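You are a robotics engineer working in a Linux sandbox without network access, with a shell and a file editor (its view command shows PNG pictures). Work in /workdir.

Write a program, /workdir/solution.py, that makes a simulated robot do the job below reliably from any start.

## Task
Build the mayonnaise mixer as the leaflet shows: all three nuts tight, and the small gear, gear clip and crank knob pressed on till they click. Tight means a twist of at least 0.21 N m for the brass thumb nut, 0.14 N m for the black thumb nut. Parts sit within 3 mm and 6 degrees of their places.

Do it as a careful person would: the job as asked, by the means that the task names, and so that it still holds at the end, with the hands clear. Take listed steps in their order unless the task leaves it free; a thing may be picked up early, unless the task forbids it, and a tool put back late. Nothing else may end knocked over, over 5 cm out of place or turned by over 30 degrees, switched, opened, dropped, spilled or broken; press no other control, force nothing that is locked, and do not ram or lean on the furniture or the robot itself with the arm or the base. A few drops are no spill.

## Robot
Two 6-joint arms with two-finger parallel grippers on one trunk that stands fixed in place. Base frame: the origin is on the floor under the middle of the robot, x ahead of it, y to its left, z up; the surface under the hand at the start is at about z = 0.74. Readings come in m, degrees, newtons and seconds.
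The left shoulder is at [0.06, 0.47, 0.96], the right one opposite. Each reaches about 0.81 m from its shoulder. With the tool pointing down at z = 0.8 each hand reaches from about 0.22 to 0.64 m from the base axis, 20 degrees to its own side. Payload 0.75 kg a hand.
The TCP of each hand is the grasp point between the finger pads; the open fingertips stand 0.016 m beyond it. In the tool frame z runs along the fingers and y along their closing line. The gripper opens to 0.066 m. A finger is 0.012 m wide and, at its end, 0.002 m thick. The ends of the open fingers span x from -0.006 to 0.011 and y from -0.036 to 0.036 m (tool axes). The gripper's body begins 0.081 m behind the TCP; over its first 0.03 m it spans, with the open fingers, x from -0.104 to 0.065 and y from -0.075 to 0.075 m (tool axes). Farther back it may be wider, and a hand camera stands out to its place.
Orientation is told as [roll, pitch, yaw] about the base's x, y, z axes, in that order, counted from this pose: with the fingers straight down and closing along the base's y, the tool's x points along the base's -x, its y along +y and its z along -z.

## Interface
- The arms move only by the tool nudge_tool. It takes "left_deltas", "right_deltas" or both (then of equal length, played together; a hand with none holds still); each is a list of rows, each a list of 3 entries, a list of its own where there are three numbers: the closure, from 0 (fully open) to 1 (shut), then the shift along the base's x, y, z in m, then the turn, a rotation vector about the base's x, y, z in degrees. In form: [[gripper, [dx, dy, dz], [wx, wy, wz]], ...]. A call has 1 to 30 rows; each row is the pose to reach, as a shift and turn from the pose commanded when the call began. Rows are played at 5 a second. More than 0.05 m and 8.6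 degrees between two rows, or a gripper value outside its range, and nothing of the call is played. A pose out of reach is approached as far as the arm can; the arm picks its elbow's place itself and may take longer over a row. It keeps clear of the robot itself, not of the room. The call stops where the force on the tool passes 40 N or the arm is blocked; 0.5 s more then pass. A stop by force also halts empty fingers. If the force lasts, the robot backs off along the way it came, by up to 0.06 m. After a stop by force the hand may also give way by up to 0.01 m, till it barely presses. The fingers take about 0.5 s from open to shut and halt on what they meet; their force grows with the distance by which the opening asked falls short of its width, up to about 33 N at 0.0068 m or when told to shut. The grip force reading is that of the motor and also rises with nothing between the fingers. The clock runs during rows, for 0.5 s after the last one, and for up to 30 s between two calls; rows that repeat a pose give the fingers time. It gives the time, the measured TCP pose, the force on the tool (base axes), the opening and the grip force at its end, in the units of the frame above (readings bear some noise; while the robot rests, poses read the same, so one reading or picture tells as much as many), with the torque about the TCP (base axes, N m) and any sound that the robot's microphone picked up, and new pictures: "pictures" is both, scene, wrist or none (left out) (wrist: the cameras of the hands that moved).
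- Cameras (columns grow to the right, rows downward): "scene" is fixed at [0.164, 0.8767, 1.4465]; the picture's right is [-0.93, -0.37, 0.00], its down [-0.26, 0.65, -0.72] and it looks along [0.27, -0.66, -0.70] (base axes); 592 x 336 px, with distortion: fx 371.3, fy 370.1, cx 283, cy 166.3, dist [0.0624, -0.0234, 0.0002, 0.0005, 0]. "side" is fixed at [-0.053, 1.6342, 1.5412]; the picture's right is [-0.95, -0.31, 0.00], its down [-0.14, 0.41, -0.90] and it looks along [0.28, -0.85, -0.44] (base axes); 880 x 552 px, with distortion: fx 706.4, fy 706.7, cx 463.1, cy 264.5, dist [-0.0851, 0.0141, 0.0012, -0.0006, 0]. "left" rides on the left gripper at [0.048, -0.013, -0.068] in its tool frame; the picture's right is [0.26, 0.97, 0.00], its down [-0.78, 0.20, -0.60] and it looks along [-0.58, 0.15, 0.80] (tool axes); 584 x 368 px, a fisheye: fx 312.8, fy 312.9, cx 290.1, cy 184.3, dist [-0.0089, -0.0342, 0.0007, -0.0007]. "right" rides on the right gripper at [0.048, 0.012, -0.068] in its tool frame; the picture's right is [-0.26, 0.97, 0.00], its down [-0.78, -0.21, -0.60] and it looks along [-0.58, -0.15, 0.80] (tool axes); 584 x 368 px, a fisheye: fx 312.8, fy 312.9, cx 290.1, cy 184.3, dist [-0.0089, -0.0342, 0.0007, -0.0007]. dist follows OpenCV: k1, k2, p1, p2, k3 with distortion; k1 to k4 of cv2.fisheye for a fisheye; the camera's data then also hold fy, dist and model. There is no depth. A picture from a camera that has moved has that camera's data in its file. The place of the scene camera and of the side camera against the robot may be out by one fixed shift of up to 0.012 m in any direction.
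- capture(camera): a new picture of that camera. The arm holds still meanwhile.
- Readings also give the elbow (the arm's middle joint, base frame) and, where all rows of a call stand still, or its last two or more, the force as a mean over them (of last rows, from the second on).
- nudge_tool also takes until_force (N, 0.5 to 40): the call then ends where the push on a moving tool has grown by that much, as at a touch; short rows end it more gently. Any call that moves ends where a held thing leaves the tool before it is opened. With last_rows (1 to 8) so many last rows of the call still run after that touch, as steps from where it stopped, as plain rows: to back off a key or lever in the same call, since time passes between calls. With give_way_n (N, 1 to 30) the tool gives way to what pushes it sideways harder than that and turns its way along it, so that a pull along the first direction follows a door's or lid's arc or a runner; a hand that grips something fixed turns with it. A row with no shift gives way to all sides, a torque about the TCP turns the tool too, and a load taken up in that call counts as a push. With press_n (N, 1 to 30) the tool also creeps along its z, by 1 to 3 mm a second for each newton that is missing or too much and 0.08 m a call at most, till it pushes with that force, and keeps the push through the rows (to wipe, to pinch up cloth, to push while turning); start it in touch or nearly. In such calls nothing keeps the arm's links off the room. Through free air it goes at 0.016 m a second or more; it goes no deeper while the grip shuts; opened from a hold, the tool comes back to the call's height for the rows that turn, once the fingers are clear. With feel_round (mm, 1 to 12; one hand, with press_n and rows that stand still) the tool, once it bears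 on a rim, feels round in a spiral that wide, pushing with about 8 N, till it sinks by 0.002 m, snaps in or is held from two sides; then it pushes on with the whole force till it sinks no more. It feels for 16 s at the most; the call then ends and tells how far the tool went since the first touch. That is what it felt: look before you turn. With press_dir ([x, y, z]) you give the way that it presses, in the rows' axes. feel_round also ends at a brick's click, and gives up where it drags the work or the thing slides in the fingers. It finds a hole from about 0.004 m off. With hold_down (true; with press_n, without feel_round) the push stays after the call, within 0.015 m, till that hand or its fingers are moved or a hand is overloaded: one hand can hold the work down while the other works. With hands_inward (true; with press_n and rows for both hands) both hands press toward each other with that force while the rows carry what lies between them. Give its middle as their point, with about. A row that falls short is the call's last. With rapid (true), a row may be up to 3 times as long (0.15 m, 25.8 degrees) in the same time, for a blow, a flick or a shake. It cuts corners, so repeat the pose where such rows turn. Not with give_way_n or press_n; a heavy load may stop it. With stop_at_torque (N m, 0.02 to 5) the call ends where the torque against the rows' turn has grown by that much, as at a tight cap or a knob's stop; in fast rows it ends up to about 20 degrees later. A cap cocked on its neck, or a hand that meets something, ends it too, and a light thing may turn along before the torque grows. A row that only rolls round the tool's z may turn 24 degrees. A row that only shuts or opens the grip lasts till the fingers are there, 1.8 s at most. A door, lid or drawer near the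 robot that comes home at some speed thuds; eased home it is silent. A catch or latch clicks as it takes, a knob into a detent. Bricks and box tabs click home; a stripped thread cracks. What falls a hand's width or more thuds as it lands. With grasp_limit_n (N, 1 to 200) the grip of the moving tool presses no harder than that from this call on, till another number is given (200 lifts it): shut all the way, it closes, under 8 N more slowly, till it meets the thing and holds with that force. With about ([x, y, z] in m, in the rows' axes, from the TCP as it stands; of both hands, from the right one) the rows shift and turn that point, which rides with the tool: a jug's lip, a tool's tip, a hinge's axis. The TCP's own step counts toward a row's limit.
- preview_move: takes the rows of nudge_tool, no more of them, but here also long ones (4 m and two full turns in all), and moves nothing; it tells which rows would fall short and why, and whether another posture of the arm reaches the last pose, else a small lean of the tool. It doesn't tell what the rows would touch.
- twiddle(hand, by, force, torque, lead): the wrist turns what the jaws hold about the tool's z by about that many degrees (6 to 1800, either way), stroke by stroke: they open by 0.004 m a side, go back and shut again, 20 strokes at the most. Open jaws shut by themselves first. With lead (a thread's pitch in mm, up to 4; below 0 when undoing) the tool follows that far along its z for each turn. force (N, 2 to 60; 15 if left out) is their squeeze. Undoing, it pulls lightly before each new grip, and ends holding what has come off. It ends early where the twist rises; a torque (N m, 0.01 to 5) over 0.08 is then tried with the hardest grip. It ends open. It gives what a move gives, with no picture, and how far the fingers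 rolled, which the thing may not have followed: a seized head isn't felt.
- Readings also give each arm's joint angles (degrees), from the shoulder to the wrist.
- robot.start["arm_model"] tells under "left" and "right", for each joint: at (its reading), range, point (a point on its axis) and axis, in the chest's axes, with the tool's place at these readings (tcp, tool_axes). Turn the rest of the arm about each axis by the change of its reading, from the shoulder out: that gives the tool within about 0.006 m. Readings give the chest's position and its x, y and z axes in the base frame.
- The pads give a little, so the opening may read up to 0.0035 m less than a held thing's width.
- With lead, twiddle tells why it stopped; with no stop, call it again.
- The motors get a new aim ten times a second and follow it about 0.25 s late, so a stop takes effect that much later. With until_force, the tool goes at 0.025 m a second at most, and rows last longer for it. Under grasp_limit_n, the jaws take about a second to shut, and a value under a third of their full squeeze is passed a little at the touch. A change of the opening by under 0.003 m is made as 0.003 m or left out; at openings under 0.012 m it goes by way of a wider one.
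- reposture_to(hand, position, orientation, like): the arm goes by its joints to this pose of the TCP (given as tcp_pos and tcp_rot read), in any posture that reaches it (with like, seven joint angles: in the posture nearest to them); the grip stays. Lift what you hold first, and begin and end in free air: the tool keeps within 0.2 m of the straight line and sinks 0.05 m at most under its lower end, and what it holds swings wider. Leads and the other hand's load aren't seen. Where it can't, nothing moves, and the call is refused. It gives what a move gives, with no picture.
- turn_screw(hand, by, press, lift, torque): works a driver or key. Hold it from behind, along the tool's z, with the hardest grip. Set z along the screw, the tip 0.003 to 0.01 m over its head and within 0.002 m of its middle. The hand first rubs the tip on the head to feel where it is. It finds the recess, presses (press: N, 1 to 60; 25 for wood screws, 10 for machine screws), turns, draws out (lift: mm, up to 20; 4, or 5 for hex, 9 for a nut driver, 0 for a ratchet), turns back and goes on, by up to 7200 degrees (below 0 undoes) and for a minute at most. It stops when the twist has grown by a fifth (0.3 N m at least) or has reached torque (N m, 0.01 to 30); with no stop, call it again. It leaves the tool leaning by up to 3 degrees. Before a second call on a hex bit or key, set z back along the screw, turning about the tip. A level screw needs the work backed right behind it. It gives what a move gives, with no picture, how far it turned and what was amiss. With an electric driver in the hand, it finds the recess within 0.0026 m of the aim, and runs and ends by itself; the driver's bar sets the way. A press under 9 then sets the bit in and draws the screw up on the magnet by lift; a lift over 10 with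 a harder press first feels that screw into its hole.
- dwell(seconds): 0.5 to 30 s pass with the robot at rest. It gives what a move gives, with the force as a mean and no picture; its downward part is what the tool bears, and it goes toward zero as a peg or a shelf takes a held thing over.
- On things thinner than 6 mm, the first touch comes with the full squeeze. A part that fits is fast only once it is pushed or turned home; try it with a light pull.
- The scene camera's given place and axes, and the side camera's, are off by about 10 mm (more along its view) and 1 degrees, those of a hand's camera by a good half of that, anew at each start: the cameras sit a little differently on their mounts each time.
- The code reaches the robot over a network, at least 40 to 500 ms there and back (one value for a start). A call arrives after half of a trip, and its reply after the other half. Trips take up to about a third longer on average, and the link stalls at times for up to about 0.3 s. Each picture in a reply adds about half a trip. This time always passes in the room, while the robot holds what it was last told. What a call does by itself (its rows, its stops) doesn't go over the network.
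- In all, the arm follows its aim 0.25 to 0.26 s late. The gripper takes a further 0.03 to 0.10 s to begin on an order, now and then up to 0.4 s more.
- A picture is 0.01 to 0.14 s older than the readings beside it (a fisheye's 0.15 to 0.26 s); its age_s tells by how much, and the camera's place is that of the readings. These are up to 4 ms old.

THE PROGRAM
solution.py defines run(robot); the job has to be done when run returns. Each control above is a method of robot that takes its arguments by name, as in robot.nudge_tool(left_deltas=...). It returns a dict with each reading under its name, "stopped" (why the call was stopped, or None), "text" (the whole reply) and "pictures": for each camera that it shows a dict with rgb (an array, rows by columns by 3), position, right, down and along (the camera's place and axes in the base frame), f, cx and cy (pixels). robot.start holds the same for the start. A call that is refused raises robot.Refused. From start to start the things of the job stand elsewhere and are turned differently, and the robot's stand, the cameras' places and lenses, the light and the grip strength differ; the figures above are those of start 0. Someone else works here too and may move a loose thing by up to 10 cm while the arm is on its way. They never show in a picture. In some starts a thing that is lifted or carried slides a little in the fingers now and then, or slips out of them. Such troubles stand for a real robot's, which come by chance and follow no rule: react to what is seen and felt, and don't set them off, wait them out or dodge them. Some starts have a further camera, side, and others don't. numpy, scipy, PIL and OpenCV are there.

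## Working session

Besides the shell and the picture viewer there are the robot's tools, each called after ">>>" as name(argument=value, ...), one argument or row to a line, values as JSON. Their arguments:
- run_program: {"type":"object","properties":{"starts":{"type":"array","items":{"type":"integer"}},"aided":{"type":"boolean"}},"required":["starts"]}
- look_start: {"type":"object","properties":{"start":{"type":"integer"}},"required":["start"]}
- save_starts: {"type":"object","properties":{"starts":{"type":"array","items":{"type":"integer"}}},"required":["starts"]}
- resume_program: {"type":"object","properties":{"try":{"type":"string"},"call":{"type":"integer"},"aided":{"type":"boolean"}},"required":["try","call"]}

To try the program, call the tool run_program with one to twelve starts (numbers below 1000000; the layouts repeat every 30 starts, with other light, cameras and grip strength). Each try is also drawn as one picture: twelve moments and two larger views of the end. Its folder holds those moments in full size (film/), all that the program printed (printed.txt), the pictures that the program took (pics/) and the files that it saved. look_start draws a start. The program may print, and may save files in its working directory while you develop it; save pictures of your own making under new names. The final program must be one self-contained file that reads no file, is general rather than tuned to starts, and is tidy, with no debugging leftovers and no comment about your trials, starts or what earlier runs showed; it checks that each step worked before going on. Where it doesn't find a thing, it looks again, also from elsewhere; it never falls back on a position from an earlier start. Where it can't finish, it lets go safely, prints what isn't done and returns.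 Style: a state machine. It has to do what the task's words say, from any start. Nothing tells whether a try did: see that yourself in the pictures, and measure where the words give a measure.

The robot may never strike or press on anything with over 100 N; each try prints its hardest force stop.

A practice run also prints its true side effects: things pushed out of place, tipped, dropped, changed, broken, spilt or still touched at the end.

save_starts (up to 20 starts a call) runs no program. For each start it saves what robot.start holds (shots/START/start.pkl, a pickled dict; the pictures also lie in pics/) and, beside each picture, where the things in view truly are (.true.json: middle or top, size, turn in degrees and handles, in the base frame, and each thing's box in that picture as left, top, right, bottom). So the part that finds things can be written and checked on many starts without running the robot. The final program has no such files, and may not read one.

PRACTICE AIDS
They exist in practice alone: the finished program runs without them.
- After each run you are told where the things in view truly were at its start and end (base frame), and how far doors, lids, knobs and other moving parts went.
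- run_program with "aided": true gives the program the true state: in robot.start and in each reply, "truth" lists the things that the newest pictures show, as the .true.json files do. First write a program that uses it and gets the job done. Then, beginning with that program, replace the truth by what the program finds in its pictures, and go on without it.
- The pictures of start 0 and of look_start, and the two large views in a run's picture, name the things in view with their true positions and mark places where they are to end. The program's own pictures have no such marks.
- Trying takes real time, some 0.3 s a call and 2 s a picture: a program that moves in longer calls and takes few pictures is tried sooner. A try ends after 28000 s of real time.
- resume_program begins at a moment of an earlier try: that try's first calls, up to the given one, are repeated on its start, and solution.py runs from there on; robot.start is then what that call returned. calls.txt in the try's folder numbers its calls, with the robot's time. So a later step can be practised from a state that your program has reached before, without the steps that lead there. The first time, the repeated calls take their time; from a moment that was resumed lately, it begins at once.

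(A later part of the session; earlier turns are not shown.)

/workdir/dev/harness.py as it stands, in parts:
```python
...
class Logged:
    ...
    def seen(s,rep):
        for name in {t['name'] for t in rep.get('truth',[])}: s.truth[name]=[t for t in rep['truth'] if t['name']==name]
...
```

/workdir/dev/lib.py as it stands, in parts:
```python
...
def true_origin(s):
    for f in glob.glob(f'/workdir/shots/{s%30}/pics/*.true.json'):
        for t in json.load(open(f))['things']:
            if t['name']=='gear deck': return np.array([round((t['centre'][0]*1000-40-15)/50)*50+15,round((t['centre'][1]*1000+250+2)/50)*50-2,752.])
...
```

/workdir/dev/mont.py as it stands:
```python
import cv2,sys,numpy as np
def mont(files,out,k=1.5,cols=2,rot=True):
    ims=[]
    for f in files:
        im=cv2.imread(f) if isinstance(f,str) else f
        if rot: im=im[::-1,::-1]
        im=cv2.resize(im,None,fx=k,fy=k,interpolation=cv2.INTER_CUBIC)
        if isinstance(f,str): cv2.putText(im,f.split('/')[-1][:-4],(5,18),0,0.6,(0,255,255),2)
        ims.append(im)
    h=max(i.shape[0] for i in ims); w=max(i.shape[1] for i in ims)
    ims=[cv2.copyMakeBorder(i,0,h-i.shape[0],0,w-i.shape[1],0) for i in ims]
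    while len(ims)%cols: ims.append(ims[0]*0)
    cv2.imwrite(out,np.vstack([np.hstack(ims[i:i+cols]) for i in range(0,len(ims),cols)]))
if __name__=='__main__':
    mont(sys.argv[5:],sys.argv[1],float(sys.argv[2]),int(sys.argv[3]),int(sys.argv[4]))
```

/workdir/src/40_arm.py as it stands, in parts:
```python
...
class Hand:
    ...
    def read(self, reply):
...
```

```bash
cd /workdir && cat src/20_vision.py
```

```text
# ----------------------------------------------------------------------------
# Pictures, shapes, and fitting a shape's edges to a picture.
# ----------------------------------------------------------------------------
class View:
    """A picture with its lens and the camera's pose."""

    def __init__(self, picture):
        self.rgb = picture['rgb']
        self.height, self.width = self.rgb.shape[:2]
        self.focal = np.array([picture['f'], picture.get('fy', picture['f'])])
        self.centre = np.array([picture['cx'], picture['cy']])
        self.dist = np.array(picture.get('dist', np.zeros(5)), float)
        self.fisheye = picture.get('model') == 'fisheye'
        axes = np.column_stack([picture['right'], picture['down'], picture['along']])
        self.pose = pose(np.array(picture['position']) * 1000, Rotation.from_matrix(axes).as_matrix())
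        self.smooth = cv2.GaussianBlur(self.rgb.astype(np.float32), (0, 0), 0.6)
        self.hand = None
        self.blockers = []
        self.cast = np.zeros(2)    # the tint that white has in it
        self.maps = None

    def reduced(self, factor):
        """The same view with fewer pixels."""
        view = copy(self)
        view.smooth = cv2.resize(self.smooth, None, fx=factor, fy=factor, interpolation=cv2.INTER_AREA)
        view.height, view.width = view.smooth.shape[:2]
        view.focal, view.centre, view.maps = self.focal * factor, (self.centre + 0.5) * factor - 0.5, None
        return view

    def project(self, points):
        p = apply(inv(self.pose), points)
        k = self.dist
        if self.fisheye:
            r = np.hypot(p[..., 0], p[..., 1]) + 1e-9
            t = np.minimum(np.arctan2(r, p[..., 2]), 1.3)
            s = t * t
            flat = p[..., :2] * (t * (1 + s * (k[0] + s * (k[1] + s * (k[2] + s * k[3])))) / r)[..., None]
        else:
            flat = p[..., :2] / np.maximum(p[..., 2:], 1.0)
            s = np.minimum((flat ** 2).sum(-1, keepdims=True), 1.5)
            flat = flat * (1 + s * (k[0] + s * k[1]))
        return flat * self.focal + self.centre

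    def rays(self, pixels):
        flat = (np.asarray(pixels, float) - self.centre) / self.focal
        r = np.linalg.norm(flat, axis=-1, keepdims=True) + 1e-9
        k = self.dist if self.fisheye else [self.dist[0], self.dist[1], 0, 0]
        t = r
        for _ in range(12):
            s = np.minimum(t * t, 1.7)
            t = r / (1 + s * (k[0] + s * (k[1] + s * (k[2] + s * k[3]))))
        t = t if self.fisheye else np.arctan(t)
        return np.concatenate([flat / r * np.sin(t), np.cos(t)], -1) @ self.pose[:3, :3].T

    def at_height(self, pixels, z):
        rays = self.rays(pixels)
        return self.pose[:3, 3] + rays * ((z - self.pose[2, 3]) / np.minimum(rays[..., 2:], -1e-3))

    def inside(self, pixels, margin=3):
        ok = ((pixels >= margin) & (pixels < np.array([self.width, self.height]) - 1 - margin)).all(-1)
        if self.fisheye:
            ok &= np.linalg.norm((pixels - self.centre) / self.focal, axis=-1) < 0.98
        return ok

    def sample(self, pixels, image=None):
        flat = np.asarray(pixels, np.float32).reshape(-1, pixels.shape[-2], 2)
        image = self.smooth if image is None else image
        got = cv2.remap(image, flat[..., 0], flat[..., 1], cv2.INTER_LINEAR, borderMode=cv2.BORDER_REPLICATE)
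        return got.reshape(pixels.shape[:-1] + image.shape[2:])


class Shape:
    """Points on a thing's edges, and the solids that hide them. An edge with a radius is seen by its outline."""

    def __init__(self, spacing=1.5):
        self.spacing = spacing
        self.edges = np.zeros((0, 8))    # point, tangent, radius of the rounding, weight
        self.tubes = []
        self.hulls = []
        self.skin = np.zeros((0, 3))    # points on the outside of the solids

    def curve(self, points, tangents, radius=0.0, weight=1.0):
        ones = np.ones(len(points))
        for side in ((1, -1) if np.any(radius) else (1,)):
            rows = np.column_stack([points, unit(tangents) * ones[:, None], side * radius * ones, weight * ones])
            self.edges = np.vstack([self.edges, rows])
        return self

    def line(self, a, b, radius=0.0, weight=1.0, end_radius=None):
        a, b = np.array(a, float), np.array(b, float)
        count = max(2, int(norm(b - a) / self.spacing + 0.43))
        share = (np.arange(count) + 0.5) / count
        if end_radius is not None:
            radius = radius + share * (end_radius - radius)
        return self.curve(a + share[:, None] * (b - a), b - a, radius, weight)

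    def outline(self, corners, z, radius=0.0, weight=1.0):
        for a, b in zip(corners, corners[1:] + corners[:1]):
            self.line((*a, z), (*b, z), radius, weight)
        return self

    def circle(self, r, z, at=(0, 0), radius=0.0, weight=1.0):
        a = np.linspace(0, 2 * np.pi, max(16, int(2 * np.pi * r / self.spacing)), endpoint=False)
        points = np.column_stack([at[0] + r * np.cos(a), at[1] + r * np.sin(a), z + 0 * a])
        return self.curve(points, np.column_stack([-np.sin(a), np.cos(a), 0 * a]), radius, weight)

    def tube(self, r, z0, z1, at=(0, 0), bore=0.0, opaque=True):
        self.tubes.append((at[0], at[1], z0, z1, r, bore, opaque))
        a, z = grid(np.linspace(0, 2 * np.pi, 8 if r < 10 else 16, endpoint=False), np.linspace(z0, z1, 2 + int((z1 - z0) / 30)))
        self.skin = np.vstack([self.skin, np.column_stack([at[0] + r * np.cos(a), at[1] + r * np.sin(a), z])])
        return self

    def rod(self, r, z0, z1, at=(0, 0), bore=0.0, weight=1.0):
        return self.line((*at, z0), (*at, z1), r, weight).tube(r, z0, z1, at, bore)

    def teeth(self, count, root, tip, height, foot=2.1, point=0.45):
        """A gear's teeth, the first of them along x."""
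        for T in spin(2, np.arange(count) * 360 / count):
            for side in (1, -1):
                self.line(*apply(T, [(root, side * foot, height), (tip, side * point, height)]))
            self.line(*apply(T, [(tip, 0, 0), (tip, 0, height - 2)]), weight=0.3)
        return self.tube(tip - 1.5, 0, height).tube(tip, 0, height, opaque=False)

    def hull(self, corners):
        self.hulls.append(np.unique(ConvexHull(corners).equations.round(6), axis=0))
        self.skin = np.vstack([self.skin, corners])
        return self

    def box(self, x0, x1, y0, y1, z0, z1):
        return self.hull([(x, y, z) for x in (x0, x1) for y in (y0, y1) for z in (z0, z1)])

    def add(self, other, T=np.eye(4)):
        """Takes in another shape that stands upright at that pose."""
        R = T[:3, :3]
        self.edges = np.vstack([self.edges, np.column_stack([apply(T, other.edges[:, :3]), other.edges[:, 3:6] @ R.T, other.edges[:, 6:]])])
        self.skin = np.vstack([self.skin, apply(T, other.skin)])
        for x, y, z0, z1, *rest in other.tubes:
            foot = apply(T, (x, y, z0))
            self.tubes.append((*foot, foot[2] + z1 - z0, *rest))
        self.hulls += [planes @ inv(T) for planes in other.hulls]
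        return self

    def contour(self, eye):
        """The edge points as seen from the eye, all in the shape's own frame."""
        points, tangents, radius = self.edges[:, :3], self.edges[:, 3:6], self.edges[:, 6:7]
        to_eye = eye - points
        to_eye -= (to_eye * tangents).sum(1, keepdims=True) * tangents
        share = np.minimum(np.abs(radius) / (np.linalg.norm(to_eye, axis=1, keepdims=True) + 1e-9), 0.999)
        to_eye = unit(to_eye)
        return points + np.abs(radius) * share * to_eye + radius * np.sqrt(1 - share ** 2) * np.cross(tangents, to_eye)

    def hides(self, points, eye, skin=0.25):
        """Which points are hidden from the eye. The solids are taken smaller by the skin."""
        way = eye - points
        way = np.where(np.abs(way) < 1e-9, 1e-9, way)
        hidden = np.zeros(len(points), bool)
        for x, y, z0, z1, r, bore, _ in (tube for tube in self.tubes if tube[6]):
            p, w = points[:, :2] - (x, y), way[:, :2]
            a, b = (w * w).sum(1), (p * w).sum(1)
            root = np.sqrt(np.maximum(b * b - a * ((p * p).sum(1) - (r - skin) ** 2), 0))
            low, high = (z0 + skin - points[:, 2]) / way[:, 2], (z1 - skin - points[:, 2]) / way[:, 2]
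            enter = np.maximum(np.maximum((-b - root) / a, np.minimum(low, high)), 0)
            leave = np.minimum(np.minimum((-b + root) / a, np.maximum(low, high)), 1)
            out = np.maximum(*(np.linalg.norm(p + t[:, None] * w, axis=1) for t in (enter, leave)))
            hidden |= (enter < leave) & (out > (bore + skin if bore else -1))
        for planes in self.hulls:
            rate = way @ planes[:, :3].T
            t = -(points @ planes[:, :3].T + planes[:, 3] + skin) / np.where(np.abs(rate) < 1e-9, 1e-9, rate)
            hidden |= np.where(rate < 0, t, 0).max(1, initial=0) < np.where(rate >= 0, t, 1).min(1, initial=1)
        return hidden

    def distance(self, points, opaque=False):
        """How far the points are from the solids; below zero inside."""
        least = np.full(points.shape[:-1], np.inf)
        for x, y, z0, z1, r, bore, _ in (tube for tube in self.tubes if tube[6] or not opaque):
            out = np.hypot(points[..., 0] - x, points[..., 1] - y)
            aside = np.maximum(out - r, bore - out) if bore else out - r
            along = np.maximum(z0 - points[..., 2], points[..., 2] - z1)
            least = np.minimum(least, np.where((aside > 0) & (along > 0), np.hypot(aside, along), np.maximum(aside, along)))
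        for planes in self.hulls:
            least = np.minimum(least, (points @ planes[:, :3].T + planes[:, 3]).max(-1))
        return least


def hidden_in(view, points, others=()):
    """Which points are hidden by the fingers or by other (shape, pose) pairs."""
    eye = view.pose[:3, 3]
    hidden = np.zeros(len(points), bool)
    for shape, T in [(shape, view.pose @ T) for shape, T in view.blockers] + list(others):
        back = inv(T)
        hidden |= shape.hides(apply(back, points), apply(back, eye), skin=-0.8)
    return hidden


def in_the_way(views, shape, T, others):
    """Those of the other (shape, pose) pairs that may hide some of the shape."""
    def ball(shape, T):
        return apply(T, (shape.skin.min(0) + shape.skin.max(0)) / 2), norm(np.ptp(shape.skin, axis=0)) / 2
    middle, size = ball(shape, T)
    lines = np.concatenate([np.linspace(middle, view.pose[:3, 3], 20) for view in views])
    return [other for other in others if np.linalg.norm(lines - ball(*other)[0], axis=1).min() < ball(*other)[1] + size + 10]


def seen_edges(view, shape, T, others=()):
    """The shape's visible edge points: their numbers, places in its frame, pixels and normals in the picture."""
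    eye = apply(inv(T), view.pose[:3, 3])
    points = shape.contour(eye)
    pixels = view.project(apply(T, points))
    along = view.project(apply(T, points + 0.2 * shape.edges[:, 3:6])) - pixels
    ok = view.inside(pixels) & (np.linalg.norm(along, axis=1) * np.linalg.norm(points - eye, axis=1) > 12)
    ok[ok] = ~shape.hides(points[ok], eye)
    ok[ok] = ~hidden_in(view, apply(T, points[ok]), others)
    return np.flatnonzero(ok), points[ok], pixels[ok], unit(along[ok])[:, ::-1] * (1, -1)


def edges_across(view, pixels, normals, reach):
    """Along each normal: the offsets in pixels at which the picture has an edge, and how clear each is (0 to 1)."""
    steps = np.arange(-reach - 1, reach + 1.01, 0.5)
    line = pixels[:, None] + steps[None, :, None] * normals[:, None]
    aside = 1.2 * normals[:, None, ::-1] * (1, -1)
    left, middle, right = (view.sample(line + side * aside) for side in (-1, 0, 1))
    profile = (left + middle + right) / 3
    slope = np.linalg.norm(profile[:, 2:] - profile[:, :-2], axis=2)
    skew = np.linalg.norm(right - left, axis=2)[:, 2:-2] / 2.4
    before, here, after = slope[:, :-2], slope[:, 1:-1], slope[:, 2:]
    peak = (here >= before) & (here > after)
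    offsets = steps[2:-2] + 0.25 * (before - after) / np.where(peak, before - 2 * here + after, -1e9)
    strength = np.maximum(here - 1.5 * skew - 1.5, 0) * peak
    return offsets, strength / (strength + 10)


@dataclass
class Fit:
    pose: np.ndarray
    score: float       # the share of the expected edges that the picture has
    count: int
    spread: np.ndarray    # covariance of shift and turn, in the shape's axes


def nudged(T, step, pivot):
    return T @ shift(*step[:3]) @ turn(step[3:], pivot)


def fit_shape(views, shape, guess, doubt, reach=6.0, others=(), start=None, pivot=(0, 0, 0), axes=np.eye(3)):
    """Moves the shape so that its edges lie on those of the pictures. Doubt: how far the guess may be off along
    and about the given axes of its own; reach: how far, in pixels, the start may be off. Where there are several pictures,
    each may slide a little, as its camera's place isn't known exactly."""
    T = guess if start is None else start
    others = in_the_way(views, shape, T, others)
    pivot = np.asarray(pivot, float)
    slack = [(len(views) > 1) * 0.7 * view.focal[0] / norm(view.pose[:3, 3] - T[:3, 3]) for view in views]
    prior = np.diag(1 / np.square(np.r_[doubt, np.repeat(slack, 2)] + 1e-3))
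    prior[:6, :6] = np.kron(np.eye(2), axes) @ prior[:6, :6] @ np.kron(np.eye(2), axes.T)
    slides = np.zeros((len(views), 2))
    result = Fit(T, 0.0, 0, np.linalg.inv(prior)[:6, :6])
    for width in sorted({reach, *(w for w in (8.0, 4.0, 2.5, 2.0) if w < reach)}, reverse=True):
        rows = []
        for k, view in enumerate(views):
            index, points, pixels, normals = seen_edges(view, shape, T, others)
            if len(index) >= 8:
                rate = ((view.project(apply(T, points + 0.01 * np.eye(3)[:, None])) - pixels) * normals).sum(2).T / 0.01
                slopes = np.column_stack([rate, np.radians(np.cross(points - pivot, rate)), np.kron(np.eye(len(views))[k], normals)])
                rows.append((*edges_across(view, pixels + slides[k], normals, np.ceil(width + 1)), slopes,
                             shape.edges[index, 7] * min(1.0, 150 / len(index))))
        if not rows:
            return result
        offsets, clear, slopes, weights = (np.concatenate(column) for column in zip(*rows))
        off = inv(guess) @ T
        so_far = np.r_[apply(off, pivot) - pivot, turn_of(off), slides.ravel()]
        step = np.zeros(len(prior))
        for sigma in np.geomspace(width / 2, max(width / 4.5, 0.45), 5):
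            miss = offsets - (slopes @ step)[:, None]
            likely = clear * np.exp(-0.5 * (miss / sigma) ** 2)
            total = likely.sum(1)
            trust = weights / (total + 0.25) / sigma ** 2
            normal = (slopes * (trust * total)[:, None]).T @ slopes + prior
            step += np.linalg.solve(normal, slopes.T @ (trust * (likely * miss).sum(1)) - prior @ (so_far + step))
        T, slides = nudged(T, step[:6], pivot), slides + step[6:].reshape(-1, 2)
        found = (np.minimum(1.6 * clear, 1) * np.exp(-0.5 * ((offsets - (slopes @ step)[:, None]) / 0.8) ** 2)).max(1)
        result = Fit(T, float(found @ weights / weights.sum()), len(weights), np.linalg.inv(normal)[:6, :6])
    return result


def edge_maps(view):
    """For eight directions: how clearly the picture has an edge across that direction at or next to each pixel."""
    if view.maps is None:
        dx, dy = (cv2.Sobel(view.smooth, cv2.CV_32F, a, 1 - a) / 8 for a in (1, 0))
        xx, xy, yy = (dx * dx).sum(2), (dx * dy).sum(2), (dy * dy).sum(2)
        view.maps = []
        for a in np.arange(8) * np.pi / 8:
            c, s = np.float32(np.cos(a)), np.float32(np.sin(a))
            across = np.maximum(c * c * xx + 2 * c * s * xy + s * s * yy, 0)
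            strength = np.maximum(np.sqrt(across) - 1.5 * np.sqrt(np.maximum(xx + yy - across, 0)) - 2, 0)
            view.maps.append(cv2.GaussianBlur(cv2.dilate(strength / (strength + 8), np.ones((3, 3))), (0, 0), 1.0))
    return view.maps


def match_map(view, shape, T, radius, others=()):
    """How well the shape's outline matches when it is slid over the picture by up to so many pixels, and the
    share of its edge points that is in sight."""
    index, _, pixels, normals = seen_edges(view, shape, T, others)
    total = np.zeros((2 * radius + 1,) * 2, np.float32)
    if len(index) < 8:
        return total, 0.0
    maps, skip = edge_maps(view), max(1, len(index) // (30 + 3 * radius))
    bins = np.round(np.arctan2(normals[:, 1], normals[:, 0]) * 8 / np.pi).astype(int) % 8
    weights = shape.edges[index, 7]
    for (u, v), k, weight in zip((np.round(pixels[::skip]).astype(int) - radius).tolist(), bins[::skip], weights[::skip].tolist()):
        patch = maps[k][max(v, 0):v + 2 * radius + 1, max(u, 0):u + 2 * radius + 1]
        total[max(-v, 0):max(-v, 0) + patch.shape[0], max(-u, 0):max(-u, 0) + patch.shape[1]] += weight * patch
    return total / weights[::skip].sum(), len(index) / len(shape.edges)


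def slide_shape(view, shape, T, radius):
    """The score and the pose at which the shape's outline matches best when it is slid over the picture."""
    total, share = match_map(view, shape, T, radius)
    if not share:
        return 0.0, T
    _, points, pixels, _ = seen_edges(view, shape, T)
    middle, distance = pixels.mean(0), np.linalg.norm(apply(T, points) - view.pose[:3, 3], axis=1).mean()
    slid = middle + np.array(np.unravel_index(total.argmax(), total.shape))[::-1] - radius
    return float(total.max()), pose(distance * (view.rays(slid) - view.rays(middle))) @ T
```

```bash
cd /workdir && cat dev/harness.py dev/lib.py | head -220; cat dev/plan_test.py dev/find_test.py
```

```text
# ---- DEV HARNESS ----
import pickle as _pk, time as _tm, traceback as _tb, sys as _sys, types as _ty, os as _os
class Logged:
    def __init__(s,robot,n=0):
        s._r=robot; s.start=robot.start; s.Refused=robot.Refused; s.n=n; s.calls=[]; s.views=[]; s.t=robot.start.get('t',0); s.truth={}; s.seen(robot.start)
    def seen(s,rep):
        for name in {t['name'] for t in rep.get('truth',[])}: s.truth[name]=[t for t in rep['truth'] if t['name']==name]
    def __getattr__(s,name):
        def f(**kw):
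            rep=getattr(s._r,name)(**kw); s.n+=1; s.t=rep.get('t',s.t); s.seen(rep)
            s.calls.append(dict(n=s.n,name=name,kw=kw,rep={k:v for k,v in rep.items() if k!='pictures'}))
            for c,p in rep.get('pictures',{}).items(): p['n']=s.n; p['cam']=c; _os.makedirs('my',exist_ok=True); cv2.imwrite(f'my/{s.n:03d}_{c}.png',p['rgb'][:,:,::-1],[cv2.IMWRITE_PNG_COMPRESSION,1])
            return rep
        return f
LOG=None; _logf=None
def note(*a):
    global _logf
    if _logf is None: _logf=open('log.txt','a')
    np.set_printoptions(precision=2,suppress=True,linewidth=200)
    print(f'[{LOG.n} {LOG.t:.0f}s cpu{_tm.process_time():.0f}]' if LOG else '',*[round(float(x),2) if isinstance(x,(float,np.floating)) else x for x in a],file=_logf,flush=True)
def brief(r): return {k:(v[:70] if isinstance(v,str) else v) for k,v in r.items() if k not in('text','truth','pictures','t') and v is not None and not k.startswith(('left_','right_','chest','stopped in')) and 'joints allow' not in k}
_view0=Hand.view
def _view(self):
    v=_view0(self); picture=self.reply['pictures'][self.name]; v.n=picture.get('n')
    LOG.views.append(dict(n=v.n,cam=self.name,pose=v.pose,mount=self.mount,opening=self.opening,reading=self.reading,cast=self.cast,tag=getattr(LOG,'__dict__').get('tag'),load=self.load and ([n for n,p in PARTS.items() if p.shape is self.load[0]][0],self.load[1]),lens={k:x for k,x in picture.items() if k!='rgb'}))
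    return v
Hand.view=_view
TRUE={'jar':'mixer jar','collar':'splash collar','deck':'gear deck','brass nut':'brass thumb nut','black nut':'black thumb nut','clip':'gear clip','knob':'crank knob','needle':'drip needle'}
def truth_of(job,thing,at=None):
    ts=LOG.truth.get(TRUE.get(thing.part.name,thing.part.name),[])
    if not ts: return ''
    O=np.mean([h.shoulder-h.errors[:3] for h in job.scene.hands],0); O=np.array([round((O[0]-15)/50)*50+15,round((O[1]+2)/50)*50-2,752.])
    at=thing.middle if at is None else at
    t=min(ts,key=lambda t:norm(np.array(t['centre'])*1000-O-at))
    return f"TRUE {(np.array(t['centre'])*1000-O).round().astype(int)} z {(np.array(t['foot_top_z'])*1000-752).round().astype(int)} tilt {t['tilt']}"
class _P(_pk.Pickler):
    def persistent_id(s,o):
        if isinstance(o,Logged): return ('robot',)
        if isinstance(o,type) and globals().get(o.__name__) is o and o.__module__==Hand.__module__: return ('g',o.__name__)
        if 'Part' in globals() and isinstance(o,Part): return ('part',o.name)
        if isinstance(o,Shape):
            for n,p in PARTS.items():
                if p.shape is o: return ('shape',n)
            for n in ('BASE','ROOM_FOR_PARTS','ROOM_FOR_LEAFLET'):
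                if o is globals()[n]: return ('g',n)
            if o is LEAFLET.shape: return ('leaflet',)
        if isinstance(o,dict) and 'pictures' in o: return ('reply',_pk.dumps({k:v for k,v in o.items() if k!='pictures'}))
        if isinstance(o,View): return ('none',)
class _U(_pk.Unpickler):
    def persistent_load(s,p):
        return LOG if p[0]=='robot' else LEAFLET.shape if p[0]=='leaflet' else globals()[p[1]] if p[0]=='g' else PARTS[p[1]] if p[0]=='part' else PARTS[p[1]].shape if p[0]=='shape' else _pk.loads(p[1]) if p[0]=='reply' else None
def checkpoint(state,label=''):
    _os.makedirs('ck',exist_ok=True); LOG.tag=(label,state[0].scene.things.index(state[0].step))
    with open(f'ck/{LOG.n}.pkl','wb') as f: _P(f).dump(state)
    if LOG.n-getattr(checkpoint,'n',0)>60: flush(); checkpoint.n=LOG.n
def restore(path):
    with open(path,'rb') as f: return _U(f).load()
def flush():
    with open('log.pkl','wb') as f: _pk.dump(dict(calls=LOG.calls,views=LOG.views),f)
def begin(robot):
    if 'RESUME' in globals():
        job,state=restore(f'{RESUME[0]}/ck/{RESUME[1]}.pkl'); job.step.setbacks=min(job.step.setbacks,3)
        for a,b in zip(job.scene.things,kit()): a.seat,a.depth,a.joint,a.rise=b.seat,b.depth,b.joint,b.rise
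        return job,getattr(job,'choose_part' if state=='finish' else state)
    job=Assembly(robot); return job,job.get_ready
def run(robot):
    global LOG,RESUME
    if 'RESUMES' in globals() and robot.start['t']>0:
        RESUME=min(RESUMES,key=lambda r:norm(np.subtract(r[2],list(robot.start['left_tcp_pos'])+list(robot.start['right_tcp_pos']))))
    LOG=Logged(robot,globals().get('RESUME',(0,0))[1])
    try: main(LOG)
    except Exception: note(_tb.format_exc()); print(_tb.format_exc()[-700:])
    flush()
def yaw_of(thing):
    return [t['yaw'] for t in LOG.truth.get(TRUE.get(thing.part.name,thing.part.name),[])]
import glob,pickle,json,sys,os,time
for _f in sorted(glob.glob('/workdir/src/[0-9]*.py')): exec(compile(open(_f).read(),_f,'exec'),globals())
exec(open('/workdir/dev/harness.py').read())
def note(*a): print(*[round(float(x),2) if isinstance(x,(float,np.floating)) else x for x in a]) if VERBOSE else None
VERBOSE=True
sys.path.insert(0,'/workdir/dev')
from mont import mont
np.set_printoptions(precision=2,suppress=True,linewidth=170)
def loadlog(run): return pickle.load(open(f'/workdir/runs/{run}/log.pkl','rb'))
def getview(run,d):
    p=dict(d['lens']); fs=glob.glob(f"/workdir/runs/{run}/my/{d['n']:03d}_{d['cam']}.png"); p['rgb']=cv2.imread(fs[0])[:,:,::-1].copy()
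    v=View(p); v.pose=d['pose']; v.blockers=[(finger_shape(d['opening']),inv(d['mount']))]; v.d=d; v.cast=d.get('cast',v.cast); v.n=d['n']; v.run=run
    return v
def getviews(run,f=lambda d:True):
    ds={(d['n'],d['cam']):d for d in loadlog(run)['views']}
    return [getview(run,d) for d in ds.values() if f(d)]
def ortho(v,x0,x1,y0,y1,z,k=4,T=None):
    xs=np.arange(x1,x0,-1/k); ys=np.arange(y1,y0,-1/k)
    P=np.stack(np.broadcast_arrays(xs[:,None],ys[None,:],z),-1).astype(float)
    if T is not None: P=apply(T,P)
    uv=v.project(P).astype(np.float32)
    im=cv2.remap(np.ascontiguousarray(v.rgb[:,:,::-1]),uv[...,0],uv[...,1],cv2.INTER_CUBIC)
    st=20 if x1-x0>100 else 10
    for x in np.arange(np.ceil(x0/st)*st,x1,st):
        r=int((x1-x)*k); cv2.line(im,(0,r),(12,r),(0,255,255)); cv2.putText(im,f'{x:.0f}',(14,r+4),0,0.4,(0,255,255),1)
        for y in np.arange(np.ceil(y0/st)*st,y1,st): cv2.circle(im,(int((y1-y)*k),r),1,(255,0,255),-1)
    for y in np.arange(np.ceil(y0/st)*st,y1,st):
        c=int((y1-y)*k); cv2.line(im,(c,0),(c,12),(0,255,255)); cv2.putText(im,f'{y:.0f}',(c-12,24),0,0.4,(0,255,255),1)
    return im
def draw(v,items,k=3,crop=None,others=(),rot=False,gain=1,label=None):
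    im=cv2.resize(np.ascontiguousarray(v.rgb[:,:,::-1]),None,fx=k,fy=k,interpolation=cv2.INTER_CUBIC)
    if gain!=1: im=(255*(im/255.)**(1/gain)).astype(np.uint8)
    cols=[(255,0,255),(0,255,0),(0,255,255),(255,255,0),(0,0,255)]
    for j,(s,T) in enumerate(items):
        i,P,uv,n=seen_edges(v,s,T,others)
        for u in uv: cv2.circle(im,tuple(np.round(((u+.5)*k-.5)*16).astype(int)),int(0.8*16),cols[j%5],-1,cv2.LINE_AA,4)
    if crop is not None:
        (cx,cy),w,h=crop
        im=cv2.getRectSubPix(im,(int(w*k),int(h*k)),(float(int(cx*k)),float(int(cy*k))))
    im=im[::-1,::-1].copy() if rot else im
    if label is not None: cv2.putText(im,str(label),(3,14),0,0.45,(0,255,255),1)
    return im
def virtual(v,T,half,px=300,items=(),gain=1,label=None,up=None,ticks=False):
    """pinhole re-rendering aimed at T's origin with T's z up in the picture; half = half width in mm"""
    eye=v.pose[:3,3]; c=T[:3,3]; a=unit(c-eye); up=T[:3,2] if up is None else up
    r=unit(np.cross(a,up)); d=np.cross(a,r); g=(np.arange(px)+.5)/px*2*half-half
    P=c+g[None,:,None]*r+g[:,None,None]*d; uv=v.project(P).astype(np.float32)
    im=cv2.remap(np.ascontiguousarray(v.rgb[:,:,::-1]),uv[...,0],uv[...,1],cv2.INTER_CUBIC)
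    if gain!=1: im=(255*(im/255.)**(1/gain)).astype(np.uint8)
    def pix(W):
        W=W-eye; W=W*(norm(c-eye)/(W@a))[:,None]; return (np.column_stack([W@r,W@d])+half)/(2*half)*px-.5
    cols=[(255,0,255),(0,255,0),(0,255,255),(255,255,0),(0,0,255)]
    for j,(s,S) in enumerate(items):
        i,Q,_,n=seen_edges(v,s,S)
        for u in pix(apply(S,Q)): cv2.circle(im,tuple(np.round(u*16).astype(int)),int(0.7*16),cols[j%5],-1,cv2.LINE_AA,4)
    if ticks:
        zs=np.arange(-60,121,5.)
        for z,u in zip(zs,pix(c+zs[:,None]*up)):
            cv2.line(im,(0,int(u[1])),(10 if z%10==0 else 5,int(u[1])),(0,255,255))
            if z%10==0: cv2.putText(im,f'{z:.0f}',(12,int(u[1])+4),0,0.35,(0,255,255),1)
        for x,u in zip(zs,pix(c+zs[:,None]*r)): cv2.line(im,(int(u[0]),px),(int(u[0]),px-(16 if x==0 else 10 if x%10==0 else 5)),(0,255,255))
    if label is not None: cv2.putText(im,str(label),(40,14),0,0.45,(0,255,255),1)
    return im
def show(ims,cols=3,out='/workdir/v/a.png'): mont(ims,out,1,cols,0)
def bundle(obs,poses,doubt,make,par,sig,widths=(8,5,3,2,2,2),centres=None,verbose=True):
    """obs: (view,pose index,arg,others); make(par,arg)->Shape; sig: prior sd of the free parameters"""
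    free=list(sig); par=dict(par); p0=dict(par); poses=[T.copy() for T in poses]; centres=centres or [T.copy() for T in poses]
    nf=len(free); N=nf+6*len(poses); doubt=np.broadcast_to(np.array(doubt,float),(len(poses),6))
    for width in widths:
        rows=[]; cache={}
        for v,j,arg,oth in obs:
            key=repr(arg)
            if key not in cache:
                s=make(par,arg); alt=[]
                for k in free:
                    for e in (1e-3,-1e-3):
                        a=make({**par,k:par[k]+e},arg)
                        if len(a.edges)==len(s.edges): break
                    alt.append((a,e))
                cache[key]=(s,alt)
            s,alt=cache[key]; T=poses[j]
            i,P,uv,n=seen_edges(v,s,T,oth)
            if len(i)<8: rows.append(None); continue
            eye=apply(inv(T),v.pose[:3,3])
            J=[((v.project(apply(T,a.contour(eye)[i]))-uv)*n).sum(1)/e if not np.array_equal(a.edges,s.edges) else np.zeros(len(i)) for a,e in alt]
            J+=[((v.project(apply(nudged(T,st,np.zeros(3)),P))-uv)*n).sum(1)/.01 for st in .01*np.eye(6)]
            o,c=edges_across(v,uv,n,np.ceil(width+1))
            rows.append((np.r_[np.arange(nf),nf+6*j+np.arange(6)],np.array(J).T,o,c,s.edges[i,7]*min(1,300/len(i))))
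        pr=np.r_[[1/sig[k]**2 for k in free],(1/np.square(doubt+1e-3)).ravel()]
        so=np.r_[[par[k]-p0[k] for k in free],np.concatenate([np.r_[(inv(C)@T)[:3,3],turn_of(inv(C)@T)] for C,T in zip(centres,poses)])]
        x=np.zeros(N)
        for sg in np.geomspace(width/2,max(width/4.5,.45),5):
            H=np.diag(pr); b=-pr*(so+x)
            for r in rows:
                if r is None: continue
                ix,J,o,c,w=r; m=o-(J@x[ix])[:,None]; l=c*np.exp(-.5*(m/sg)**2); t=l.sum(1); tr=w/(t+.25)/sg**2
                H[np.ix_(ix,ix)]+=(J*(tr*t)[:,None]).T@J; b[ix]+=J.T@(tr*(l*m).sum(1))
            x+=np.linalg.solve(H,b)
        for a,k in enumerate(free): par[k]+=x[a]
        poses=[nudged(T,x[nf+6*j:nf+6*j+6],np.zeros(3)) for j,T in enumerate(poses)]
    sc=np.array([0 if r is None else ((np.minimum(1.6*r[3],1)*np.exp(-.5*((r[2]-(r[1]@x[r[0]])[:,None])/.8)**2)).max(1)@r[4]/r[4].sum()) for r in rows])
    sd=np.sqrt(np.diag(np.linalg.inv(H)))
    if verbose: print(' '.join(f'{k}={par[k]:.2f}({sd[a]:.2f})' for a,k in enumerate(free))); print('scores',np.percentile(sc,[0,10,50,90]))
    return par,poses,sc
def shot(s): return pickle.load(open(f'/workdir/shots/{s}/start.pkl','rb'))
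def shot_truth(s):
    return json.load(open(f'/workdir/shots/{s}/pics/000_scene.true.json'))['things']
def true_origin(s):
    for f in glob.glob(f'/workdir/shots/{s%30}/pics/*.true.json'):
        for t in json.load(open(f))['things']:
            if t['name']=='gear deck': return np.array([round((t['centre'][0]*1000-40-15)/50)*50+15,round((t['centre'][1]*1000+250+2)/50)*50-2,752.])
class FakeRobot:
    Refused=Exception
    def __init__(s,n): s.start=shot(n)
def plot(rows,names,scale,out='/workdir/v/a.png',W=1700,H=140):
    """rows: list of lists of series"""
    im=np.full((H*len(rows),W,3),255,np.uint8)
    for j,ser in enumerate(rows):
        y0=H//2+H*j; k=H/4/np.broadcast_to(scale,len(rows))[j]; cv2.line(im,(0,y0),(W,y0),(170,170,170)); cv2.putText(im,f'{names[j]} (grid {H/4/k:g})',(2,y0-H//2+14),0,.5,(0,0,0))
        for dd in(-1,1): cv2.line(im,(0,y0+H//4*dd),(W,y0+H//4*dd),(225,225,225))
        for a,c in zip(ser,((0,0,255),(255,0,0),(0,160,0),(0,160,255))):
            P=np.column_stack([10+np.arange(len(a))*(W-20)/len(a),y0-k*np.asarray(a)]).astype(np.int32); cv2.polylines(im,[P],False,c,1,cv2.LINE_AA)
            for p in P: cv2.circle(im,tuple(map(int,p)),2,c,-1)
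    cv2.imwrite(out,im)
def ck(run,state,name,k=0):
    ls=[l for l in open(f'/workdir/runs/{run}/log.txt') if f'STATE {state} {name}' in l]
    job=restore(f'/workdir/runs/{run}/ck/{ls[k][1:].split()[0]}.pkl')[0]; job.n=int(ls[k][1:].split()[0]); return job
"""plan_test.py runs... : plans every step offline from runs/X/job.pkl (survey poses, set on the ground)"""
exec(open('/workdir/dev/lib.py').read())
VERBOSE=False
Scene.use=lambda s,h: setattr(s,'hand',h)
for run in sys.argv[1:]:
    job=restore(f'runs/{run}/job.pkl'); scene=job.scene; out=[]; t0=time.time(); worst=0
    for th in scene.things:
        th.stopovers=th.searches=th.doubts=0
        if th.pose is None: out.append('MISSING '+th.part.name); th.pose=th.place; th.placed=th.done=True
        elif above_ground(th.part,th.pose)<0: th.pose=shift(z=-above_ground(th.part,th.pose))@th.pose
    state=job.choose_part; s=''
    for k in range(200):
        t1=time.time(); name=state.__name__; th=job.thing
        if name=='finish': break
        try:
            if name=='look_at_part': state=job.plan_move
            elif name=='take_part':
                s+=f' {th.part.name.replace(" ","")[:6]}:{scene.hand.name[0]}{job.grip.lean}'+f'S{job.grip.touch[2]:.0f}'*(job.grip.width<3.5); th.pose=job.goal; state=job.choose_part
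                if job.stopover: th.stopovers+=th is job.step; s+=f'>({angle(th.pose[:3,2],Z):.0f})'+'!'*(th is not job.step)
                else: th.placed=th.done=True; s+=f'@{heading(th.pose[:3,0]):.0f}'*(th.part.name=='large gear')
            else: state=state()
        except Trouble as e:
            s+=f' FAIL({e} {th.middle.astype(int)} {angle(th.pose[:3,2],Z):.0f})'; state=job.choose_part
            if th is job.step: th.pose=th.place; th.placed=th.done=True
        worst=max(worst,time.time()-t1)
    print(run[-2:],f'{time.time()-t0:.0f}s/{worst:.0f}s',*out,s,flush=True)
"""find_test.py runs... : the survey's finding, offline, against the truth; saves runs/X/job.pkl"""
exec(open('/workdir/dev/lib.py').read())
claims=[]
def note(*a):
    if a[0]=='claim': claims.append(a)
for run in sys.argv[1:]:
    st=int(run.split('start')[1]); O=true_origin(st); log=loadlog(run); claims.clear(); t0=time.time()
    job,_=restore(sorted(glob.glob(f'runs/{run}/ck/*.pkl'),key=lambda f:int(os.path.basename(f)[:-4]))[0]); scene=job.scene
    vs=getviews(run,lambda d:d['tag']=='survey' or isinstance(d['tag'],tuple) and d['tag'][0]=='survey')
    for v in vs: v.hand=[h for h in scene.hands if h.name==v.d['cam']][0]; v.cast=v.hand.cast
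    scene.things=kit(); scene.look_over=lambda *a: vs; job.survey(); del scene.look_over; out=[]
    for th in scene.things:
        if th.pose is None: out.append('MISSING '+th.part.name); continue
        c=apply(th.pose,(0,0,th.part.shape.skin[:,2].max()/2)); ts=[t for cl in log['calls'] for t in cl['rep'].get('truth',[]) if t['name']==TRUE.get(th.part.name,th.part.name)]
        t=min(ts,key=lambda t:norm(np.array(t['centre'])*1000-O-c)); d=norm(np.array(t['centre'])*1000-O-c); a=angle(th.pose[:3,2],Z)
        if th.part.name!='deck' and (d>7 or abs(a-t['tilt'])>12): out.append(f"{th.part.name} off {d:.0f} tilt {a:.0f}/{t['tilt']}")
    job.step=scene.things[0]
    with open(f'runs/{run}/job.pkl','wb') as f: _P(f).dump(job)
    print(st,f'{time.time()-t0:.0f}s','weak:',*[f'{c[1]} {c[2]:.2f}' for c in claims if c[4] and c[2]<0.47],'| false:',*[f'{c[1]} {c[2]:.2f}{c[3][:2].astype(int)}' for c in claims if not c[4] and c[2]>0.3],'|',*out,flush=True)
```

View /workdir/start0/pics/000_scene.png

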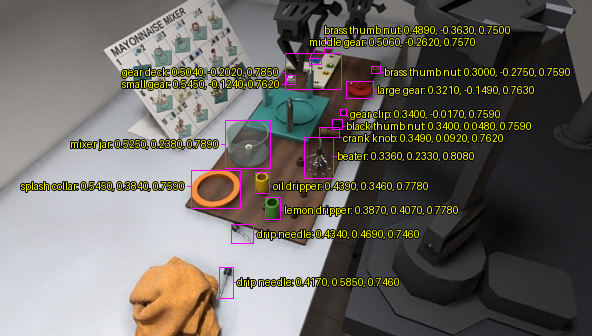

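```bash
cd /workdir && cp -r src old/src_d 2>/dev/null; for r in 61 85 50; do echo == $r; awk '/STATE reach_for_nut black nut/{f=1} f&&/(stroke|nut |mixer|SETBACK|last bit)/&&!/STATE/{print} /STATE choose_part black/{if(f)exit}' runs/024_start$r/log.txt | cut -c1-150 | awk 'NR<4||NR%3==0' | head -30; done
```

```text
== 61
[494 1124s cpu119] strokes right -44 65
[495 1131s cpu119] nut 0.77 [ 0.79  0.92  1.18 -0.77  0.59  0.  ]
[500 1139s cpu119] stroke 65.16 105.16 [ 0.17 -1.1  -0.3 ] 0.11 31.2 None  [-133.0]
[517 1162s cpu119] stroke 65.21 300.67 [-0.18 -0.86 -0.03] 0.09 31.6 None  [39.0]
[531 1184s cpu119] stroke 65.13 495.52 [ 0.73 -0.76  0.76] 0.09 30.9 None  [-157.0]
[543 1202s cpu119] stroke 64.94 689.77 [ 1.24 -1.92  0.52] 0.13 30.7 None  [19.0]
[561 1225s cpu119] stroke 65.35 885.23 [ 1.51 -1.77  3.02] 0.09 30.7 None  [-161.0]
[579 1248s cpu119] stroke 65.08 1081.2 [ 2.68 -2.9   3.79] 0.12 31.0 None  [21.0]
[592 1269s cpu119] stroke 64.6 1275.97 [ 3.69 -4.49  0.65] 0.07 31.0 None  [-159.0]
[608 1290s cpu120] stroke 65.59 1472.61 [ 5.61 -5.44  2.14] 0.07 31.4 None  [21.0]
[622 1310s cpu120] stroke 65.53 1669.12 [ 6.45 -6.86  0.92] 0.04 30.7 None  [-160.0]
[636 1332s cpu120] stroke 65.66 1866.48 [ 6.58 -8.75  2.2 ] 0.07 31.0 None  [22.0]
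[652 1356s cpu120] stroke 66.23 2064.76 [  9.5  -13.03  -0.93] 0.11 30.9 None  [-153.0]
[666 1381s cpu120] SETBACK the fingers missed the black nut
== 85
[434 1091s cpu120] strokes left -44 75
[436 1099s cpu120] nut 0.72 [ 0.45  0.23  1.88 -0.55 -0.02  0.  ]
[439 1106s cpu120] stroke 74.99 109.99 [ 0.07 -1.36 -0.77] 0.14 33.0 None  [145.0]
[453 1129s cpu120] stroke 75.11 335.1 [ 0.09 -0.4   0.39] 0.06 33.0 None  [-75.0]
[470 1155s cpu121] stroke 74.67 559.79 [ 0.29  0.13 -0.94] 0.12 33.4 None  [68.0]
[486 1179s cpu121] stroke 75.09 784.65 [ 1.03 -1.78  8.27] 0.07 32.9 None  [-152.0]
[499 1201s cpu121] stroke 74.27 1007.79 [0.86 0.14 0.69] 0.12 33.3 None  [-8.0]
[513 1224s cpu121] stroke 74.9 1232.08 [1.24 1.39 4.69] 0.06 33.3 None  [130.0]
[530 1250s cpu121] stroke 75.14 1457.3 [ 1.36  2.37 -1.08] 0.13 33.5 None  [-95.0]
[542 1272s cpu121] stroke 74.5 1680.83 [1.54 1.73 1.13] 0.11 32.9 None  [44.0]
[554 1293s cpu121] stroke 74.47 1904.53 [ 1.91  1.73 -0.19] 0.12 33.2 None  [-175.0]
[566 1313s cpu121] stroke 15.47 2069.52 [1.36 1.32 0.93] 0.13 32.6 None  [23.0]
[582 1349s cpu121] stroke 34.66 2173.09 [ 0.37  1.99 -4.27] 0.16 33.5 None  [-80.0]
[594 1367s cpu122] last bit 0.47  [-104.0]
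== 50
[418 1134s cpu124] strokes right 0 330
[420 1146s cpu124] nut 0.66 [ 0.06  0.33 -0.68  0.06  0.22  0.  ]
[426 1166s cpu124] stroke 329.48 424.48 [-0.21 -0.78 -1.58] 0.1 30.5 None  [-162.0]
[443 1232s cpu124] stroke 329.38 1412.8 [-0.51 -1.08  0.06] 0.14 29.7 None  [-71.0]
[459 1286s cpu125] stroke 33.99 2103.54 [-0.1   0.1  -0.55] 0.14 30.2 None  [-42.0]
[472 1312s cpu125] stroke 12.92 2184.96 [-1.38 -0.14 -0.74] -0.05 30.4 stopped in row 8  [-97.0]
[483 1331s cpu125] mixer 0.81 573 [-0.38  0.74  0.42  0.02  0.21 -0.13]
```

```bash
cd /workdir && export OMP_NUM_THREADS=1 OPENBLAS_NUM_THREADS=1; cat > dev/t.py <<'E'
exec(open('/workdir/dev/lib.py').read())
for s in (1,2,4,12,13,7,18,24,11,14,17,25):
    O=true_origin(s); seen={}
    for f in glob.glob(f'/workdir/shots/{s}/pics/*.true.json'):
        for t in json.load(open(f))['things']:
            c=np.array(t['centre'])*1000-O; seen[(t['name'],int(c[0]),int(c[1]))]=c
    print(s,O[:2],' | '.join(f"{k[0].replace('thumb ','')} {k[1]},{k[2]}" for k,c in sorted(seen.items()) if abs(c[1])<235))
E
python3 dev/t.py
```

```text
1 [515. -52.] beater -141,165 | black nut -125,0 | brass nut -161,-106 | crank knob -125,65 | gear clip -125,-65 | large gear -116,-190 | mixer jar 60,190 | small gear 80,-172
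2 [515. -52.] beater -135,206 | black nut -125,0 | brass nut -169,-94 | crank knob -119,128 | gear clip -125,-65 | mixer jar 17,197 | small gear 80,-172
4 [515. -52.] beater -79,199 | black nut -125,0 | crank knob -97,75 | gear clip -105,-41 | large gear -116,-190 | mixer jar 60,190 | small gear 152,-103
12 [515. -52.] beater -128,212 | black nut -125,0 | crank knob -17,139 | gear clip -102,-66 | large gear -100,-206 | middle gear 193,-226 | small gear 80,-172
13 [515. -52.] beater -86,157 | black nut -125,0 | brass nut -158,-88 | crank knob -123,53 | gear clip -122,-42 | large gear -116,-190 | mixer jar 60,190 | small gear 80,-172
7 [515.  -2.] beater -140,153 | black nut -108,-39 | brass nut -169,-82 | crank knob -108,77 | gear clip -102,-87 | large gear -95,-192 | mixer jar 60,190 | small gear 80,-172
18 [515.  -2.] beater -140,137 | black nut -125,0 | crank knob -125,65 | gear clip -125,-65 | large gear -116,-190 | mixer jar 60,190 | small gear 80,-172
24 [565.  -2.] beater -53,197 | black nut -125,0 | crank knob -125,65 | gear clip -125,-65 | large gear -116,-190 | mixer jar 85,234
11 [465.  -2.] beater -80,180 | black nut -125,0 | crank knob -107,49 | gear clip -106,-44 | large gear -116,-190 | mixer jar 85,181
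14 [465.  -2.] beater -104,178 | black nut -108,-21 | crank knob -107,88 | gear clip -125,-65 | large gear -113,-171 | mixer jar 60,190
17 [465.  -2.] beater -94,184 | black nut -125,0 | crank knob -125,65 | gear clip -121,-88 | mixer jar 60,190
25 [465.  -2.] beater -143,165 | black nut -125,0 | crank knob -125,65 | gear clip -125,-65 | large gear -116,-190 | middle gear 55,-186 | mixer jar 96,189
```

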